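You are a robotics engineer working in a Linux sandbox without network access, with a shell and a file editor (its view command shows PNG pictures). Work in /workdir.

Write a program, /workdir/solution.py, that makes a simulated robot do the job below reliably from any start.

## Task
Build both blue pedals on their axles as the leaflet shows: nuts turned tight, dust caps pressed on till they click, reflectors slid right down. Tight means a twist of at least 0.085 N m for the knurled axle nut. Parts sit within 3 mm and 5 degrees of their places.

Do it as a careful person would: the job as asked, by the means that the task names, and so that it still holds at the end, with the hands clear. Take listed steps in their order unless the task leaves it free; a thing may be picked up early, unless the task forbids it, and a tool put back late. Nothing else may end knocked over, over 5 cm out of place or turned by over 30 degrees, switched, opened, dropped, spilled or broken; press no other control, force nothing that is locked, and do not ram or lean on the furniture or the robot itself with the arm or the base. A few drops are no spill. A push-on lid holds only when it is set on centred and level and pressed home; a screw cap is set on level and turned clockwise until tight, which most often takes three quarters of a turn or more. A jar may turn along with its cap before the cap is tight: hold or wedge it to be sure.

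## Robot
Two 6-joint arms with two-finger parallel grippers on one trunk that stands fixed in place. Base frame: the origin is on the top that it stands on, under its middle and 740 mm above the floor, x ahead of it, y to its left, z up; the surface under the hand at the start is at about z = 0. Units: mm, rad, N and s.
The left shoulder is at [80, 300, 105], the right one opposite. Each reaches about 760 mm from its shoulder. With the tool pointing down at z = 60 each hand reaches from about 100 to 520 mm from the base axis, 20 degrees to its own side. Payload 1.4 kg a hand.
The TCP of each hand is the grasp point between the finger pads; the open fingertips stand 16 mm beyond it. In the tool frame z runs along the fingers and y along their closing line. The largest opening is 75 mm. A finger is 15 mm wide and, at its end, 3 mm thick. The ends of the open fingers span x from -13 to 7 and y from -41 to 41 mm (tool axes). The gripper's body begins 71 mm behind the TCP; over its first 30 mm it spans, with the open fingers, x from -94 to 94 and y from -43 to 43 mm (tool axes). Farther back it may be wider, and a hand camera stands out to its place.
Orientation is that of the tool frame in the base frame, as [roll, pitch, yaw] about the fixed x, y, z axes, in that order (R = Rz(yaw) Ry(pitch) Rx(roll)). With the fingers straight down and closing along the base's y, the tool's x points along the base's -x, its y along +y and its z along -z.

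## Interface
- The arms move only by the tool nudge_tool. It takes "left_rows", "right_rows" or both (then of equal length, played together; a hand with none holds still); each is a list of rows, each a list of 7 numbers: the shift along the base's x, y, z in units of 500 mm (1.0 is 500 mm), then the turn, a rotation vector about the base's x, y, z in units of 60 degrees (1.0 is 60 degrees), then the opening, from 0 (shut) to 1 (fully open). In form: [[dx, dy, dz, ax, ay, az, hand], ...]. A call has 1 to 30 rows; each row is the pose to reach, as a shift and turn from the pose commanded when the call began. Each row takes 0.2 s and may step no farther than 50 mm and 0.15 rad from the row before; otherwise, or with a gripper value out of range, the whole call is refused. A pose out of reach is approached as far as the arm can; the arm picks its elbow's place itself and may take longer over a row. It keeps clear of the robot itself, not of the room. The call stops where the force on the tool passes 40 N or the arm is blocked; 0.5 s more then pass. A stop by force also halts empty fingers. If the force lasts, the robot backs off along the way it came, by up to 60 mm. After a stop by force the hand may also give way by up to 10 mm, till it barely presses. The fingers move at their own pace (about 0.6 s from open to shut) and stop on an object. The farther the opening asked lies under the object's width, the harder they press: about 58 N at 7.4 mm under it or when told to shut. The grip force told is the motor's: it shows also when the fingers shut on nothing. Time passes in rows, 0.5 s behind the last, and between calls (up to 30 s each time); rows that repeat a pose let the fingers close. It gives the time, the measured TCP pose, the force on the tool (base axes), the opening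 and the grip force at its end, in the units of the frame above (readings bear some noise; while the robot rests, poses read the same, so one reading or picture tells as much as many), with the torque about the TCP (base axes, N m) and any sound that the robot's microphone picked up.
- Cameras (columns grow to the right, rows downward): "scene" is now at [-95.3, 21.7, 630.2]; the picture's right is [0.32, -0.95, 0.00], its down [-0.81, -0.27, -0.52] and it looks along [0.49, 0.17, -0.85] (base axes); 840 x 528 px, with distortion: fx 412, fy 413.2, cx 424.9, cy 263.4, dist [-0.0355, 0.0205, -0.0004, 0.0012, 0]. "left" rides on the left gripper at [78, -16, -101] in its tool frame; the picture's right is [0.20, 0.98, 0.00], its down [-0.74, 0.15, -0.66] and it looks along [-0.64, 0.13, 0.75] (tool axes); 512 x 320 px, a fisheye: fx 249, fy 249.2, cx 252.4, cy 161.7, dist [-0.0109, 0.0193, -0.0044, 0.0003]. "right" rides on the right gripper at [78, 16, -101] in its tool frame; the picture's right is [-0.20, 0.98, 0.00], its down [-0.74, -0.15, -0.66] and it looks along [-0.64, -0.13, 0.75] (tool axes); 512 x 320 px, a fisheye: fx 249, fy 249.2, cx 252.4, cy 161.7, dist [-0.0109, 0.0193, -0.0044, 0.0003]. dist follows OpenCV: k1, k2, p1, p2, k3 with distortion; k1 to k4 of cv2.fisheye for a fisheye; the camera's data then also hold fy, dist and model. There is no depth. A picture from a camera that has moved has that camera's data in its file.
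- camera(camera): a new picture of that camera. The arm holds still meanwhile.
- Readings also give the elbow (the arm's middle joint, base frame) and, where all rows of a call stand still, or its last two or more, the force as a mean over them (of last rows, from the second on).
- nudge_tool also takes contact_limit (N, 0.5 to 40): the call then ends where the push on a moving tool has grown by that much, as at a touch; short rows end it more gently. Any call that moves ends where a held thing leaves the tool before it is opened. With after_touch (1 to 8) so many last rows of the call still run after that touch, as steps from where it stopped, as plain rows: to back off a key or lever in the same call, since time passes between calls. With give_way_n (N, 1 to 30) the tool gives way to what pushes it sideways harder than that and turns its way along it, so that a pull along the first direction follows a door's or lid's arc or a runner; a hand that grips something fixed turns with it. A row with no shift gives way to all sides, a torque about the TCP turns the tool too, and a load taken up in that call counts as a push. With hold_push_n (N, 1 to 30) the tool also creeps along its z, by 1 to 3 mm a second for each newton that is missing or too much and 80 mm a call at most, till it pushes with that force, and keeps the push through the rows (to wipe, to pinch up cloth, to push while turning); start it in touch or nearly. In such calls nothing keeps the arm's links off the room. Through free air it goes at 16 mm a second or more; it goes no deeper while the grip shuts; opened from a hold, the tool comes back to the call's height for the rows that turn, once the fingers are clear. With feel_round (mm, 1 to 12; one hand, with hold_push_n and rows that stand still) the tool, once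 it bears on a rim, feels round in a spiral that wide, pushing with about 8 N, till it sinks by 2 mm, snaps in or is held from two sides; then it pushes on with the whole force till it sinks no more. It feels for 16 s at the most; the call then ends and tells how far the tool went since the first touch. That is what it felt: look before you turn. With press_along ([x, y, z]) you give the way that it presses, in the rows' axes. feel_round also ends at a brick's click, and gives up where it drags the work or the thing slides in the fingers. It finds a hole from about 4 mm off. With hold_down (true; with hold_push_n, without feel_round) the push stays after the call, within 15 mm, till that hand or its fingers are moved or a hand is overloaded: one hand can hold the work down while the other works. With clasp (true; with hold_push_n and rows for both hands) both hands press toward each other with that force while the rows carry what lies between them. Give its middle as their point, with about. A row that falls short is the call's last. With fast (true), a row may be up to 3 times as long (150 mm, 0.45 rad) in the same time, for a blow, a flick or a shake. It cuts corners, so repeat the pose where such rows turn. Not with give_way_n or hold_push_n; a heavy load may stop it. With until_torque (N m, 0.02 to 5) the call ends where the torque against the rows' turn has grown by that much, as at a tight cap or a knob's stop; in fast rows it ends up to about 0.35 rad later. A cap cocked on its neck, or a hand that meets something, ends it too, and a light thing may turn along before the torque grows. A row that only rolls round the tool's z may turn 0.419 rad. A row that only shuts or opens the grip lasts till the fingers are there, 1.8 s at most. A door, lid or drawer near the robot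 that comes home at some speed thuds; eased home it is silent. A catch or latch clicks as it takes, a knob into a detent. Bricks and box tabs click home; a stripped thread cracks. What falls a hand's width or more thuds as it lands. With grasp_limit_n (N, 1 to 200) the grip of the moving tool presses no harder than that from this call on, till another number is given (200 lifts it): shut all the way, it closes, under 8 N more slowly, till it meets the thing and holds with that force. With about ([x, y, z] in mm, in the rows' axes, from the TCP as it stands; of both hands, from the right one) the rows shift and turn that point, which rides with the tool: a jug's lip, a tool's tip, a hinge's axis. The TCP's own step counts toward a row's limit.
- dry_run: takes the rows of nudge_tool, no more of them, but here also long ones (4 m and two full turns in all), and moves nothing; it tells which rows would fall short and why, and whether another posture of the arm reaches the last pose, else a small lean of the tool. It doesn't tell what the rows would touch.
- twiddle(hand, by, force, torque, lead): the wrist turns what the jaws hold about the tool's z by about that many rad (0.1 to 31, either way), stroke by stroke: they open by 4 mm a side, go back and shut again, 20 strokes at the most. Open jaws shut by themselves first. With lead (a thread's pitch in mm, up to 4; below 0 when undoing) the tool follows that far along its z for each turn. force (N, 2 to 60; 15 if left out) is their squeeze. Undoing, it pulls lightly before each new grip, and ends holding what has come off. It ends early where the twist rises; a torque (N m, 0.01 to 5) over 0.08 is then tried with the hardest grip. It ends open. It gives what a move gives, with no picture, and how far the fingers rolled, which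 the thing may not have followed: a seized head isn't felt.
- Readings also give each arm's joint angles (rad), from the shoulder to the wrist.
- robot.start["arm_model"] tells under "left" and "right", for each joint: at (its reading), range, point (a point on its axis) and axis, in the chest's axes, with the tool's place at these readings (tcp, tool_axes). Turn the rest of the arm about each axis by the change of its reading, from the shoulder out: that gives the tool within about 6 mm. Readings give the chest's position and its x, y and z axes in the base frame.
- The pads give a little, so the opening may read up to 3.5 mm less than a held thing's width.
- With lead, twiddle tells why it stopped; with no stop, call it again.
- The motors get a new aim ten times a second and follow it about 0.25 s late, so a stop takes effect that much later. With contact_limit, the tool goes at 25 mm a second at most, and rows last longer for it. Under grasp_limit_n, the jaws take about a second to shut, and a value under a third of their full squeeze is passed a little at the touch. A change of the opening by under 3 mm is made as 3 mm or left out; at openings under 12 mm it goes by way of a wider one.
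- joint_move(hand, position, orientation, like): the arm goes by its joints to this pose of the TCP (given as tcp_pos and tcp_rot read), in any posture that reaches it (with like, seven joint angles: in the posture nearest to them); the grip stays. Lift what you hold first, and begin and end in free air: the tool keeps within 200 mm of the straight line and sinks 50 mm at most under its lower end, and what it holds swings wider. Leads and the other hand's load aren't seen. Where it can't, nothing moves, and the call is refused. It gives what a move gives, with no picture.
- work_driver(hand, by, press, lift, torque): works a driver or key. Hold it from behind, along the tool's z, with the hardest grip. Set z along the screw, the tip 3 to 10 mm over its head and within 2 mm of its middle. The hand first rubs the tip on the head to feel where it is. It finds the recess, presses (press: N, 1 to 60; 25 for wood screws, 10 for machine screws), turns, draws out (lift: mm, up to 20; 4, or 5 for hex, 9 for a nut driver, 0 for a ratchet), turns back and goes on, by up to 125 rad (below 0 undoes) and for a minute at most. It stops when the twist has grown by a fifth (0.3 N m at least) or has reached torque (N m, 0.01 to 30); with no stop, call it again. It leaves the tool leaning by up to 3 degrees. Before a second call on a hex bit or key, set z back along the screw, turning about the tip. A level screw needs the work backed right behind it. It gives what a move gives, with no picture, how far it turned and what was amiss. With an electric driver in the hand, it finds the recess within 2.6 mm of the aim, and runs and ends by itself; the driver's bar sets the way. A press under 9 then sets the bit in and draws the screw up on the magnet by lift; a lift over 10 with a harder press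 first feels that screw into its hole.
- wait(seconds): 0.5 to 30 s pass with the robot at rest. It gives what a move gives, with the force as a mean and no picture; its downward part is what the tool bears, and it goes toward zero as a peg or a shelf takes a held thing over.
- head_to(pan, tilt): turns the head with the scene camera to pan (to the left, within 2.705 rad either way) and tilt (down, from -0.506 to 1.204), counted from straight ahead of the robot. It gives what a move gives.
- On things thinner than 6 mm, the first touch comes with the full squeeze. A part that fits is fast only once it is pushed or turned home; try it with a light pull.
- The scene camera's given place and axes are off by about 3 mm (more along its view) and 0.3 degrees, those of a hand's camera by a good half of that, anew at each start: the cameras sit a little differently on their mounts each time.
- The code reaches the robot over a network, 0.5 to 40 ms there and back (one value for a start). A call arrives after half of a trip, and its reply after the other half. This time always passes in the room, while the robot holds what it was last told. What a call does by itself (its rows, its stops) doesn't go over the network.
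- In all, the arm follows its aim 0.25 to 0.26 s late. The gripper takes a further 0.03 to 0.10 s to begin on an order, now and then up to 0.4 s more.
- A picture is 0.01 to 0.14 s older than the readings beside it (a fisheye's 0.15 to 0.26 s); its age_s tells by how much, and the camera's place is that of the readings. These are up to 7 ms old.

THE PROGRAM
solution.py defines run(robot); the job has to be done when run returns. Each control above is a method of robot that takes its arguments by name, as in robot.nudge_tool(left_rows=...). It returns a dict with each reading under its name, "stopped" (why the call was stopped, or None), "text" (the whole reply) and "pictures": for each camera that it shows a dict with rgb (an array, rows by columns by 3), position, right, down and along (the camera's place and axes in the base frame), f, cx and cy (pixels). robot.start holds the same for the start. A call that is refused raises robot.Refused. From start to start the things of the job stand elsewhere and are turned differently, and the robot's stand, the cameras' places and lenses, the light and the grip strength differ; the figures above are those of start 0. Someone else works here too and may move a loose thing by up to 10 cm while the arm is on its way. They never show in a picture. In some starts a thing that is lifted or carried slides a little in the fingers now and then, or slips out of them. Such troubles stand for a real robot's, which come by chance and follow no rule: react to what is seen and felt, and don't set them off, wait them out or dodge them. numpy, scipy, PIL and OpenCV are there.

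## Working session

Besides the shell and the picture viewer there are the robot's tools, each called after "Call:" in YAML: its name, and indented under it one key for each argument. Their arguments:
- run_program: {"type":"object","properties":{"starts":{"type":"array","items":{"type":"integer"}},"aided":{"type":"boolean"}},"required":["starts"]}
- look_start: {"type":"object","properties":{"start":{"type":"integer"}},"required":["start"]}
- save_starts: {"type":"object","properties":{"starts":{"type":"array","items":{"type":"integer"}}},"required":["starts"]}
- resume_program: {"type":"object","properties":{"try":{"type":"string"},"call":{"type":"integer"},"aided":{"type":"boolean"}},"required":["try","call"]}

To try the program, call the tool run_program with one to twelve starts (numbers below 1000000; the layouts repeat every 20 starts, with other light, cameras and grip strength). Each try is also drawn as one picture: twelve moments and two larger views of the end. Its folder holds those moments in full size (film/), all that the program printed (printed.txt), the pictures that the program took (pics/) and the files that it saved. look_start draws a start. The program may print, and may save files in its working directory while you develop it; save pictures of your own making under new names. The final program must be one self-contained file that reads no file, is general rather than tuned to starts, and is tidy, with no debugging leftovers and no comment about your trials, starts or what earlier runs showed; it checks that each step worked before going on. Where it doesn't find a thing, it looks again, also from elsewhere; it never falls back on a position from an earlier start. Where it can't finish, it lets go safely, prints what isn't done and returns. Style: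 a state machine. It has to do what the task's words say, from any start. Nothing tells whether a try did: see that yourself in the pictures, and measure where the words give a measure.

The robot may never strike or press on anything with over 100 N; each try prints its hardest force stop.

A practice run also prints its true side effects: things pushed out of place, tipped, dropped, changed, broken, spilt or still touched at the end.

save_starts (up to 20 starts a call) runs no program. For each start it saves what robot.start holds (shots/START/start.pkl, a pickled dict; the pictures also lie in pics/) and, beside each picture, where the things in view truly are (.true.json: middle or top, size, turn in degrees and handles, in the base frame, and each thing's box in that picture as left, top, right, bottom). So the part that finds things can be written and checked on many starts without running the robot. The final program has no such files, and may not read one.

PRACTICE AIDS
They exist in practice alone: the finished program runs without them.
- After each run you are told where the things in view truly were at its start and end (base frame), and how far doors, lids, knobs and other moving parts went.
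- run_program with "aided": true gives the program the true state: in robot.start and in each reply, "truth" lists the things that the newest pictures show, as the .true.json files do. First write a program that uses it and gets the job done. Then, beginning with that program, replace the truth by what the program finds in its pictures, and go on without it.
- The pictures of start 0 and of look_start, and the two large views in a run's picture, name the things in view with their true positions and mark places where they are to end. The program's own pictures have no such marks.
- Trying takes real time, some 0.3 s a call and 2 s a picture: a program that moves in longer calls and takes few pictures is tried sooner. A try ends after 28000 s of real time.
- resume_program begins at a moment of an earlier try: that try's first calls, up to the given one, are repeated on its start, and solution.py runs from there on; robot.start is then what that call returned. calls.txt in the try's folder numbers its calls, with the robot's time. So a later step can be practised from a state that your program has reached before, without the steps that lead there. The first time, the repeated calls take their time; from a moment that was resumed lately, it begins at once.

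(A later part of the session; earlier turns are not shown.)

```bash
cd /workdir; cat /tmp/bash_jobs.1000/622cbacf1ea4/rc /tmp/bash_jobs.1000/622cbacf1ea4/stderr; kill -- -$(cat /tmp/bash_jobs.1000/622cbacf1ea4/pid) 2>/dev/null; wc -l /tmp/dry.txt; grep -vE "open|glide|== (grasp|bring|align|insert|release|check|press)" /tmp/dry.txt | head -40; tail -20 /tmp/dry.txt
```

```text
11047 /tmp/dry.txt
#0 == unfold 
#4 == survey 
#7 == calibrate 
#20 == approach red left cost 1.2 lean 12 -120 -120 from [257.7 129.3  13. ]
#41 == approach red right cost 1.4 lean 18 -45 -45 from [255.3 -90.7  13. ]
#62 == approach body right cost 1.6 lean 30 -60 -60 from [167.4 219.8   0. ]
#86 == approach body left cost 1.8 lean 30 90 -90 from [ 259.1 -202.7   -0. ]
#113 == approach green left cost 1.4 lean 12 -120 -120 from [258.3 184.3  13. ]
#131 == approach green right cost 1.7 lean 18 -45 -30 from [ 254.7 -145.7   13. ]
#150 == approach nut left cost 2.5 lean 12 -15 -120 from [449.8 203.3   0. ]
#171 == tighten nut left cost 0.0 lean 12 -57 -177 from [386.6 131.8 126. ]
#263 == approach nut right cost 2.7 lean 18 30 -45 from [ 428.6 -148.3   -0. ]
#284 == tighten nut right cost 0.0 lean 24 12 -108 from [386.3  -8.2 126. ]
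#376 == approach cap left cost 1.5 lean 12 -15 -120 from [287.3 264.8  -0. ]
#398 == approach cap right cost 1.7 lean 18 30 -45 from [ 477.1 -128.7   -0. ]
#419 == approach reflector left cost 2.7 lean 12 -90 90 from [257.1  73.3   5. ]
#443 == approach reflector right cost 2.0 lean 12 -90 -90 from [255.9 -34.7   5. ]
#461 == approach reflector left cost 2.2 lean 12 -90 -90 from [190.   0.   0.]
#479 == approach reflector left cost 2.2 lean 12 -90 -90 from [190.   0.   0.]
#496 == approach reflector left cost 2.2 lean 12 -90 -90 from [190.   0.   0.]
#513 == approach reflector left cost 2.2 lean 12 -90 -90 from [190.   0.   0.]
#530 == approach reflector left cost 2.2 lean 12 -90 -90 from [190.   0.   0.]
#547 == approach reflector left cost 2.2 lean 12 -90 -90 from [190.   0.   0.]
#564 == approach reflector left cost 2.2 lean 12 -90 -90 from [190.   0.   0.]
#581 == approach reflector left cost 2.2 lean 12 -90 -90 from [190.   0.   0.]
#598 == approach reflector left cost 2.2 lean 12 -90 -90 from [190.   0.   0.]
#615 == approach reflector left cost 2.2 lean 12 -90 -90 from [190.   0.   0.]
#632 == approach reflector left cost 2.2 lean 12 -90 -90 from [190.   0.   0.]
#649 == approach reflector left cost 2.2 lean 12 -90 -90 from [190.   0.   0.]
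#666 == approach reflector left cost 2.2 lean 12 -90 -90 from [190.   0.   0.]
#683 == approach reflector left cost 2.2 lean 12 -90 -90 from [190.   0.   0.]
#700 == approach reflector left cost 2.2 lean 12 -90 -90 from [190.   0.   0.]
#717 == approach reflector left cost 2.2 lean 12 -90 -90 from [190.   0.   0.]
#734 == approach reflector left cost 2.2 lean 12 -90 -90 from [190.   0.   0.]
#751 == approach reflector left cost 2.2 lean 12 -90 -90 from [190.   0.   0.]
#768 == approach reflector left cost 2.2 lean 12 -90 -90 from [190.   0.   0.]
#785 == approach reflector left cost 2.2 lean 12 -90 -90 from [190.   0.   0.]
#802 == approach reflector left cost 2.2 lean 12 -90 -90 from [190.   0.   0.]
#819 == approach reflector left cost 2.2 lean 12 -90 -90 from [190.   0.   0.]
#836 == approach reflector left cost 2.2 lean 12 -90 -90 from [190.   0.   0.]
#18877 == grasp 
#18878    glide to z 70.1 miss [0.1 0.  0. ] F [-0.2, 0.6, -1.1] w 21.000000000000004
#18882 == bring 
#18884 == align 
#18886 == insert 
#18887    glide to z 70.1 miss [ 0.1 -0.   0. ] F [-0.2, 0.6, -1.1] w 20.0
#18887 == release 
#18887    open [-0.01, -0.02, 0.0] grip 0.0 20.0
#18889 == check 
#18890 == approach reflector left cost 2.2 lean 12 -90 -90 from [190.   0.   0.]
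#18894 == grasp 
#18895    glide to z 70.1 miss [0.1 0.  0. ] F [-0.2, 0.6, -1.1] w 21.000000000000004
#18899 == bring 
#18901 == align 
#18903 == insert 
#18904    glide to z 70.1 miss [ 0.1 -0.   0. ] F [-0.2, 0.6, -1.1] w 20.0
#18904 == release 
#18904    open [-0.01, -0.02, 0.0] grip 0.0 20.0
#18906 == check 
#18907 == approach reflector left cost 2.2 lean 12 -90 -90 from [190.   0.   0.]cat: /tmp/bash_jobs.1000/622cbacf1ea4/rc: No such file or directory
```

```bash
cd /workdir; ps aux | grep -c python; wc -l src/*.py dev/*.py; cat src/a_base.py src/b_picture.py src/c_shapes.py
```

```text
2
   191 src/a_base.py
   193 src/b_picture.py
    73 src/c_shapes.py
   343 src/d_world.py
    89 src/e_find.py
    55 src/f_room.py
   236 src/g_hand.py
   139 src/h_plan.py
   339 src/i_job.py
    38 dev/an1.py
    45 dev/an2.py
    35 dev/an3.py
    18 dev/an4.py
    16 dev/an5.py
    15 dev/an6.py
    12 dev/an7.py
    37 dev/ba.py
     9 dev/dry.py
    25 dev/e1.py
    25 dev/e2.py
    20 dev/e3.py
    21 dev/e4.py
    12 dev/e5.py
    17 dev/e6.py
    38 dev/exlib.py
    23 dev/exlib2.py
    11 dev/fake.py
    55 dev/fitdims.py
    47 dev/fitfing.py
    11 dev/gauge.py
    36 dev/geo.py
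    33 dev/kin.py
    10 dev/lags.py
    25 dev/lib.py
    26 dev/ortho.py
     4 dev/ov.py
    21 dev/plot.py
    42 dev/pnpbox.py
    69 dev/rec.py
    23 dev/replay.py
    68 dev/sfm.py
    37 dev/shapes0.py
    15 dev/sheet.py
    34 dev/sim.py
    16 dev/stiff.py
    25 dev/t_cal.py
    22 dev/t_find.py
    22 dev/t_plan.py
    24 dev/tri.py
    20 dev/x1.py
    10 dev/x2.py
    31 dev/x3.py
    43 dev/x4.py
    62 dev/x5.py
    69 dev/xa.py
    29 dev/xl.py
  3004 total
from collections import namedtuple
from itertools import product

import cv2
import numpy as np
from scipy.ndimage import gaussian_filter1d
from scipy.optimize import linear_sum_assignment
from scipy.spatial import ConvexHull
from scipy.spatial.transform import Rotation

SIDES = ("left", "right")
UP = np.array([0.0, 0.0, 1.0])


# ---------------------------------------------------------------- poses

def turn(vector):
    """Rotation matrix of a rotation vector."""
    return cv2.Rodrigues(np.array(vector, float))[0]


def turn_of(matrix):
    """Rotation vector of a rotation matrix."""
    return Rotation.from_matrix(matrix[:3, :3]).as_rotvec()


def frame(position=(0, 0, 0), rotation=None):
    pose = np.eye(4)
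    pose[:3, 3] = position
    if rotation is not None:
        pose[:3, :3] = rotation
    return pose


def upright(x, y, z=0.0, yaw=0.0):
    return frame((x, y, z), turn(UP * yaw))


def nudged(six):
    return frame(six[:3], turn(six[3:]))


def inverse(pose):
    return frame(-pose[:3, :3].T @ pose[:3, 3], pose[:3, :3].T)


def carry(pose, points):
    return np.asarray(points, float) @ pose[:3, :3].T + pose[:3, 3]


def shifted(pose, shift):
    return frame(pose[:3, 3] + shift, pose[:3, :3])


def difference(goal, pose):
    """Shift and turn, in outer axes, that lead from pose to goal."""
    return np.r_[goal[:3, 3] - pose[:3, 3], turn_of(goal[:3, :3] @ pose[:3, :3].T)]


def between(first, last, share):
    step = difference(last, first) * share
    return frame(first[:3, 3] + step[:3], turn(step[3:]) @ first[:3, :3])


def yaw_of(pose):
    return np.arctan2(pose[1, 0], pose[0, 0])


def wrapped(angle, period=2 * np.pi):
    return (angle + period / 2) % period - period / 2


def unit(vectors):
    return vectors / (np.linalg.norm(vectors, axis=-1, keepdims=True) + 1e-12)


def tool_axes(heading, lean, roll=0.0):
    """Fingers down, leaning out toward heading, then rolled about themselves."""
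    return turn(UP * heading) @ turn((0, -lean, 0)) @ np.diag([-1.0, 1, -1]) @ turn(UP * roll)


# ---------------------------------------------------------------- arms

class Arm:
    """Kinematics of one arm, its readings and the command that it was last given."""

    JOINTS = [0, 1, 3, 4, 5, 6]
    STIFFNESS = np.array([80.0, 80, 80, 10, 10, 10])
    FRICTION = np.array([8.0, 2, 19, 23, 15, 13]) / 1000
    FRICTION_BY_LOAD = np.array([0.0, 3.2, 0, 0, 0, 0]) / 1000
    SAG = np.array([0.0, 3, 4, 0, 0, 0]) / 1000
    BACKLASH = np.array([3.2, 1.4, 0.6, 1.2, 2.4, 1.5]) / 1000

    def __init__(self, start, side):
        model = start["arm_model"][side]
        chest = np.array(start["chest position"], float).round()
        self.side = side
        self.home = np.array(model["at"])[self.JOINTS]
        self.limits = np.array(model["range"])[self.JOINTS]
        self.points = np.array(model["point"])[self.JOINTS] + chest
        self.axes = unit(np.array(model["axis"])[self.JOINTS])
        self.rest = frame(np.array(model["tcp"]) + chest,
                          Rotation.from_matrix(np.array(model["tool_axes"]).T).as_matrix())
        self.foot = self.points[0]
        self.read(start)
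        self.command = self.q.copy()
        self.opening = self.width
        self.play = np.zeros(6)

    def chain(self, q):
        """Tool pose, and each joint's axis and place."""
        rotation, shift = np.eye(3), np.zeros(3)
        axes, points = np.empty((6, 3)), np.empty((6, 3))
        for i in range(6):
            axes[i] = rotation @ self.axes[i]
            points[i] = rotation @ self.points[i] + shift
            rotation = rotation @ turn(self.axes[i] * (q[i] - self.home[i]))
            shift = points[i] - rotation @ self.points[i]
        return frame(shift, rotation) @ self.rest, axes, points

    def pose(self, q):
        return self.chain(q)[0]

    def jacobian(self, q, point=None):
        tool, axes, points = self.chain(q)
        point = tool[:3, 3] if point is None else point
        return np.vstack([np.cross(axes, point - points).T, axes.T])

    def joints_for(self, goal, q=None):
        """Joint angles that reach a pose, or None."""
        if q is None:
            heading = np.arctan2(*(goal[:3, 3] - self.foot)[1::-1])
            roll = wrapped(np.arctan2(-goal[1, 0], -goal[0, 0]) - heading)
            q = self.home.copy()
            q[0], q[5] = heading * self.axes[0, 2], roll * np.sign(self.axes[5, 2])
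        for _ in range(40):
            tool, axes, points = self.chain(q)
            error = difference(goal, tool)
            if np.abs(error[:3]).max() < 2e-3 and np.abs(error[3:]).max() < 2e-5:
                return q
            jacobian = np.vstack([np.cross(axes, tool[:3, 3] - points).T, axes.T])
            step = np.linalg.lstsq(jacobian, error, rcond=None)[0]
            q = q + step * min(1.0, 0.4 / np.abs(step).max())
        return None

    def room(self, q):
        """Distance of the nearest joint from its limit."""
        return -1.0 if q is None else min((q - self.limits[:, 0]).min(), (self.limits[:, 1] - q).min())

    def weight_torque(self, q):
        tool, axes, points = self.chain(q)
        masses = ((1, 1.3, (points[1] + points[2]) / 2), (2, 1.0, (points[2] + points[3]) / 2),
                  (3, 0.45, (points[3] + points[4]) / 2), (4, 0.4, points[5]),
                  (5, 0.7, carry(tool, (-25, 0, -105))))
        torque = np.zeros(6)
        for link, mass, centre in masses:
            lever = centre - points[:link + 1]
            torque[:link + 1] += mass * 9.81e-3 * (axes[:link + 1, 1] * lever[:, 0] - axes[:link + 1, 0] * lever[:, 1])
        return torque

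    def read(self, reply):
        """Blend the rounded pose and joint readings into one set of joint angles."""
        told = frame(reply[self.side + "_tcp_pos"],
                     Rotation.from_euler("xyz", reply[self.side + "_tcp_rot"]).as_matrix())
        q = np.array(reply[self.side + "_joint angles"], float)[self.JOINTS]
        weights = 1 / np.r_[[0.12] * 3, [0.0008] * 3, [0.0006] * 6]
        rows = np.vstack([self.jacobian(q), np.eye(6)]) * weights[:, None]
        error = np.r_[difference(told, self.pose(q)), np.zeros(6)] * weights
        self.q = q + np.linalg.lstsq(rows, error, rcond=None)[0]
        self.width = float(reply[self.side + "_width"])
        self.grip = float(reply[self.side + "_gripper_force"])

    def friction(self, q):
        """How far each command has to lead its joint before that slides."""
        return self.FRICTION + self.FRICTION_BY_LOAD * np.abs(self.weight_torque(q))

    def take_up_play(self, start, commands):
        """Follow where each link sits in its backlash, from -1 to 1, through a move that began at start."""
        place, link, friction = start, start + self.play * self.BACKLASH, self.friction(self.q)
        for command in commands:
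            place = np.clip(place, command + self.SAG - friction, command + self.SAG + friction)
            dragged = np.clip(link, place - self.BACKLASH, place + self.BACKLASH)
            link = np.where(np.abs(place - self.q) > 0.006, dragged, link)
        self.play = np.clip((link - self.q) / self.BACKLASH, -1, 1)

    def rows(self, commands, openings):
        """Rows of nudge_tool for a list of joint commands."""
        origin = self.pose(self.command)
        scale = np.r_[[500.0] * 3, [np.radians(60)] * 3]
        return [(difference(self.pose(q), origin) / scale).tolist() + [float(np.clip(opening / 75, 0, 1))]
                for q, opening in zip(commands, openings)]


# ---------------------------------------------------------------- pictures

class Picture:
    """One camera picture: its lens, and colour channels scaled by the colour of the table."""

    TABLE = np.array([150.0, 120.0, 90.0])
    CHANNELS = {"light": (0.35, 0.45, 0.2), "wood": (1.0, 0.0, -0.5), "blue": (-0.6, 0.0, 0.6), "steel": (-0.66, 0.0, 1.1),
                "orange": (0.9, -1.2, 0.0), "red": (0.5, -1.0, 0.5), "green": (-0.5, 1.0, -0.5)}

    def __init__(self, name, data):
        self.name = name
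        self.rgb = np.asarray(data["rgb"], np.float32)
        self.size = np.array(self.rgb.shape[1::-1])
        self.focal = np.array([data["f"], data.get("fy", data["f"])], float)
        self.centre = np.array([data["cx"], data["cy"]], float)
        self.dist = np.r_[np.array(data.get("dist", []), float), np.zeros(5)]
        self.fisheye = data.get("model") == "fisheye"
        axes = np.array([data["right"], data["down"], data["along"]], float).T
        self.told = frame(data["position"], Rotation.from_matrix(axes).as_matrix())
        self.planes = {}

    def distort(self, flat):
        k, (x, y), r2 = self.dist, flat.T, (flat ** 2).sum(1)
        if self.fisheye:
            return flat * (1 + r2 * (k[0] + r2 * (k[1] + r2 * (k[2] + r2 * k[3]))))[:, None]
        skew = np.c_[2 * k[2] * x * y + k[3] * (r2 + 2 * x * x), k[2] * (r2 + 2 * y * y) + 2 * k[3] * x * y]
        return flat * (1 + r2 * (k[0] + r2 * (k[1] + r2 * k[4])))[:, None] + skew

    def pixels(self, points):
        """Pixels of points in the camera's axes."""
        if self.fisheye:
            radius = np.hypot(points[:, 0], points[:, 1]) + 1e-9
            flat = points[:, :2] * (np.minimum(np.arctan2(radius, points[:, 2]), 1.5) / radius)[:, None]
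        else:
            flat = np.clip(points[:, :2] / np.maximum(points[:, 2:], 1e-3), -2, 2)
        return self.distort(flat) * self.focal + self.centre

    def rays(self, pixels):
        """Unit rays, in the camera's axes, through pixels."""
        seen = (np.asarray(pixels, float) - self.centre) / self.focal
        flat = seen.copy()
        for _ in range(4):
            flat += seen - self.distort(flat)
        if self.fisheye:
            angle = np.linalg.norm(flat, axis=1)
            return np.c_[flat * np.sinc(angle / np.pi)[:, None], np.cos(angle)]
        return unit(np.c_[flat, np.ones(len(flat))])

    def shows(self, pixels, margin=5):
        inside = ((pixels > margin) & (pixels < self.size - 1 - margin)).all(1)
        if self.fisheye:
            inside &= np.linalg.norm((pixels - self.centre) / self.focal, axis=1) < 1.0
        return inside

    def balance(self, table_colour):
        self.rgb = self.rgb * (self.TABLE / np.maximum(table_colour, 10)).astype(np.float32)

    def plane(self, channel, blur=0.0):
        if (channel, blur) not in self.planes:
            plane = self.rgb @ np.float32(self.CHANNELS[channel])
            self.planes[channel, blur] = cv2.GaussianBlur(plane, (0, 0), blur) if blur else plane
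        return self.planes[channel, blur]


def sampled(image, pixels):
    """Values of an image at a two-dimensional array of pixels."""
    return cv2.remap(image, pixels.astype(np.float32), None, cv2.INTER_LINEAR, borderMode=cv2.BORDER_REPLICATE)


# ---------------------------------------------------------------- shapes

SPACING = 2.0


def segment(first, last):
    """Points, directions and statistical weights along a straight edge."""
    first, last = np.array(first, float), np.array(last, float)
    length = np.linalg.norm(last - first)
    count = int(np.clip(length / SPACING + 0.3, 2, 14 + length / 8))
    share = (np.arange(count)[:, None] + 0.5) / count
    weight = min(0.5 + length / 15, 3.0) / count
    return np.c_[first + (last - first) * share, np.tile(unit(last - first), (count, 1)), np.full(count, weight)]


def circle(x, y, z, radius):
    count = 32 if radius > 5 else 16
    angle = np.arange(count) * 2 * np.pi / count
    cos, sin, one = np.cos(angle), np.sin(angle), np.ones(count)
    return np.c_[x + radius * cos, y + radius * sin, z * one, -sin, cos, 0 * one, one / 5]


def rectangle(x, y, z, length, width):
    corners = [(x + i * length / 2, y + j * width / 2, z) for i, j in ((-1, -1), (1, -1), (1, 1), (-1, 1))]
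    return np.vstack([segment(corners[i - 1], corners[i]) for i in range(4)])


class Hull:
    """A convex solid."""

    def __init__(self, corners):
        self.corners = np.array(corners, float)
        hull = ConvexHull(self.corners)
        self.planes = np.unique(hull.equations.round(6), axis=0)
        creases = {tuple(sorted(np.delete(facet, k)))
                   for facet, beside, plane in zip(hull.simplices, hull.neighbors, hull.equations)
                   for k in range(3) if plane[:3] @ hull.equations[beside[k], :3] < 0.9999}
        self.edges = np.vstack([segment(*self.corners[list(pair)]) for pair in sorted(creases)])

    def trace(self, eye):
        return self.edges

    def hit(self, eye, rays):
        """How far each ray goes till it enters the solid."""
        slope = rays @ self.planes[:, :3].T
        reach = -(self.planes[:, :3] @ eye + self.planes[:, 3]) / np.where(slope == 0, 1e-12, slope)
        enter = np.where(slope < 0, reach, 0).max(1)
        return np.where(enter < np.where(slope >= 0, reach, np.inf).min(1), enter, np.inf)

    def distance(self, points):
        return (points @ self.planes[:, :3].T + self.planes[:, 3]).max(1)


class Box(Hull):
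    def __init__(self, x, y, length, width, low, high):
        super().__init__([(x + i * length / 2, y + j * width / 2, z)
                          for i in (-1, 1) for j in (-1, 1) for z in (low, high)])
        self.middle = np.array([x, y, (low + high) / 2])
        self.half = np.array([length, width, high - low]) / 2

    def distance(self, points):
        beyond = np.abs(points - self.middle) - self.half
        return np.linalg.norm(np.maximum(beyond, 0), axis=1) + np.minimum(beyond.max(1), 0)


class Rod:
    """An upright cylinder."""

    def __init__(self, x, y, diameter, low, high):
        self.middle, self.radius, self.low, self.high = np.array([x, y], float), diameter / 2, low, high
        self.edges = np.vstack([circle(x, y, z, self.radius) for z in (low, high)])
        self.corners = self.edges[:, :3]

    def trace(self, eye):
        away = eye[:2] - self.middle
        spread = np.arccos(min(1.0, self.radius / (np.linalg.norm(away) + 1e-9)))
        angles = np.arctan2(away[1], away[0]) + np.array([-spread, spread])
        sides = self.middle + self.radius * np.c_[np.cos(angles), np.sin(angles)]
        return np.vstack([self.edges] + [segment((*side, self.low), (*side, self.high)) for side in sides])

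    def hit(self, eye, rays):
        away = eye[:2] - self.middle
        square = (rays[:, :2] ** 2).sum(1) + 1e-12
        nearest = -(rays[:, :2] @ away) / square
        chord = nearest ** 2 - (away @ away - self.radius ** 2) / square
        half = np.sqrt(np.maximum(chord, 0))
        ends = (np.array([[self.low], [self.high]]) - eye[2]) / np.where(rays[:, 2] == 0, 1e-12, rays[:, 2])
        enter = np.maximum(np.maximum(nearest - half, ends.min(0)), 0)
        return np.where((chord > 0) & (enter < np.minimum(nearest + half, ends.max(0))), enter, np.inf)

    def distance(self, points):
        beyond = np.c_[np.linalg.norm(points[:, :2] - self.middle, axis=1) - self.radius,
                       np.abs(points[:, 2] - (self.low + self.high) / 2) - (self.high - self.low) / 2]
        return np.linalg.norm(np.maximum(beyond, 0), axis=1) + np.minimum(beyond.max(1), 0)


RISES, FALLS, CHANGES, STRIPE = 1, -1, 0, 2


class Shape:
    """Solids, and the edges by which a picture shows them.

    An outline is (solids, channel, kind); a mark is (loop on a level face, channel, kind).
    The kind tells what the channel does on the way in across the edge.
    """

    def __init__(self, solids, outlines=(), marks=()):
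        self.solids, self.outlines, self.marks = solids, outlines, marks
        self.corners = np.vstack([solid.corners for solid in solids])
        self.middle = (self.corners.min(0) + self.corners.max(0)) / 2
        self.reach = np.linalg.norm(self.corners - self.middle, axis=1).max()
        self.height = self.corners[:, 2].max()

    def hit(self, eye, rays, solids=None):
        depth = np.full(len(rays), np.inf)
        near = np.linalg.norm(np.cross(rays, self.middle - eye), axis=1) < self.reach
        if near.any():
            depth[near] = np.min([solid.hit(eye, rays[near]) for solid in solids or self.solids], axis=0)
        return depth

    def distance(self, points):
        return np.min([solid.distance(points) for solid in self.solids], axis=0)


# ---------------------------------------------------------------- the things of the job

AXLE_SPACING, AXLE_TOP, SHOULDER, COLLAR = 70.0, 128.0, 106.0, 34.0
SLOT_SPACING = 37.2
RACK_PLACES = {"red": [(-110, 13), (110, 13)], "green": [(-165, 13), (165, 13)],
               "reflector": [(-54, 5), (-18, 5), (18, 5), (54, 5)]}
# kind: height of the fingertips above its foot, and its width between the fingers
GRIPS = {"red": (-1.5, 22.0), "green": (1.0, 19.0), "body": (66.5, 26.3), "nut": (2.0, 18.0), "cap": (6.0, 27.0),
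         "reflector": (53.0, 7.0)}


def finger_shape(sign):
    rings = ((16, -3.6, 2.7), (6, -13.0, 4.55), (-10, -25.1, 7.4), (-48, -53.0, 23.5))
    blade = [Hull([(x, sign * y, z) for z, far, thick in rings[i:i + 2] for x in (7, far) for y in (0, thick)])
             for i in range(3)]
    root = [Box(-20, sign * 11, 60, 30, -75, -48), Box(-20, -sign * 10, 62, 65, -75, -61)]
    return Shape(blade + root, [(blade[:2], "wood", FALLS)])


def jig_shape():
    ends = (-AXLE_SPACING, AXLE_SPACING)
    collars = [Rod(x, 0, 15.0, 19.4, COLLAR) for x in ends]
    shafts = [Rod(x, 0, 12.0, COLLAR, SHOULDER) for x in ends]
    tips = [Rod(x, 0, 7.8, SHOULDER, AXLE_TOP) for x in ends]
    posts = [Box(x, y, 12.1, 5.6, 19.4, 49.9) for x in (-107.1, 107.1) for y in (-18.3, 18.3)]
    screws = np.vstack([circle(x, y, 20.4, 3.7) for x in (-121.1, 0, 121.1) for y in (-22.9, 22.9)])
    screws[:, 6] /= 2
    marks = [(rectangle(0, 0, 19.4, 259.8, 63.7), "wood", RISES), (screws, "blue", RISES)]
    marks += [(rectangle(*post.middle[:2], 49.9, 12.1, 5.6), "wood", RISES) for post in posts]
    return Shape([Box(0, 0, 259.8, 63.7, 0, 19.4)] + collars + shafts + tips + posts,
                 [(collars, "wood", FALLS), (tips, "wood", CHANGES)], marks)


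def rack_shape():
    stands = [Rod(x, 0, 14, 0, z) for x, z in RACK_PLACES["red"] + RACK_PLACES["green"]]
    marks = [(rectangle(0, 0, 5.0, 370, 35.7), "wood", RISES), (rectangle(0, 0, 23.7, 150, 36), "wood", RISES)]
    return Shape([Box(0, 0, 370, 35.7, 0, 5.0), Box(0, 0, 150, 36, 0, 23.7)] + stands, [], marks)


def body_shape():
    solids = [Rod(0, 0, 28.0, 0, 10.5), Rod(0, 0, 19.6, 10.5, 70.1), Rod(0, 0, 26.3, 70.1, 78.0),
              Box(0, 0, 60.8, 15.6, 0.7, 7.7), Box(0, 0, 60.8, 15.6, 56.6, 64.0)]
    solids += [Box(x, 0, 12.6, 23.7, 0.8, 64.1) for x in (-36.7, 36.7)]
    slots = [(rectangle(x, 0, 64.1, 8.0, 16.7), "light", FALLS) for x in (-SLOT_SPACING, SLOT_SPACING)]
    return Shape(solids, [(solids, "blue", RISES)], [(circle(0, 0, 75.4, 5.7), "light", FALLS)] + slots)


def bearing_shape(colour, diameter, height, seal, bore):
    marks = [(circle(0, 0, height, seal), colour, STRIPE), (circle(0, 0, height - 0.8, bore), "light", FALLS)]
    return Shape([Rod(0, 0, diameter, 0, height)], [], marks)


def nut_shape():
    marks = [(circle(0, 0, 10.2, 8.45), "steel", RISES), (circle(0, 0, 9.9, 3.7), "light", FALLS)]
    return Shape([Rod(0, 0, 17.0, 0, 10.2)], [], marks)


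def cap_shape():
    solids = [Rod(0, 0, 26.3, 0, 19.3)]
    return Shape(solids, [(solids, "wood", FALLS)])


def reflector_shape():
    solids = [Box(0, 0, 7.0, 15.6, 0, 63.0)]
    return Shape(solids, [(solids, "orange", RISES)], [(rectangle(0, 0, 63.0, 7.0, 15.6), "wood", RISES)])


FINGERS = {sign: finger_shape(sign) for sign in (-1, 1)}
SHAPES = {"jig": jig_shape(), "rack": rack_shape(), "body": body_shape(), "nut": nut_shape(), "cap": cap_shape(),
          "red": bearing_shape("red", 22, 8, 8.5, 6.15), "green": bearing_shape("green", 19, 7, 6.6, 4.1),
          "reflector": reflector_shape()}
```

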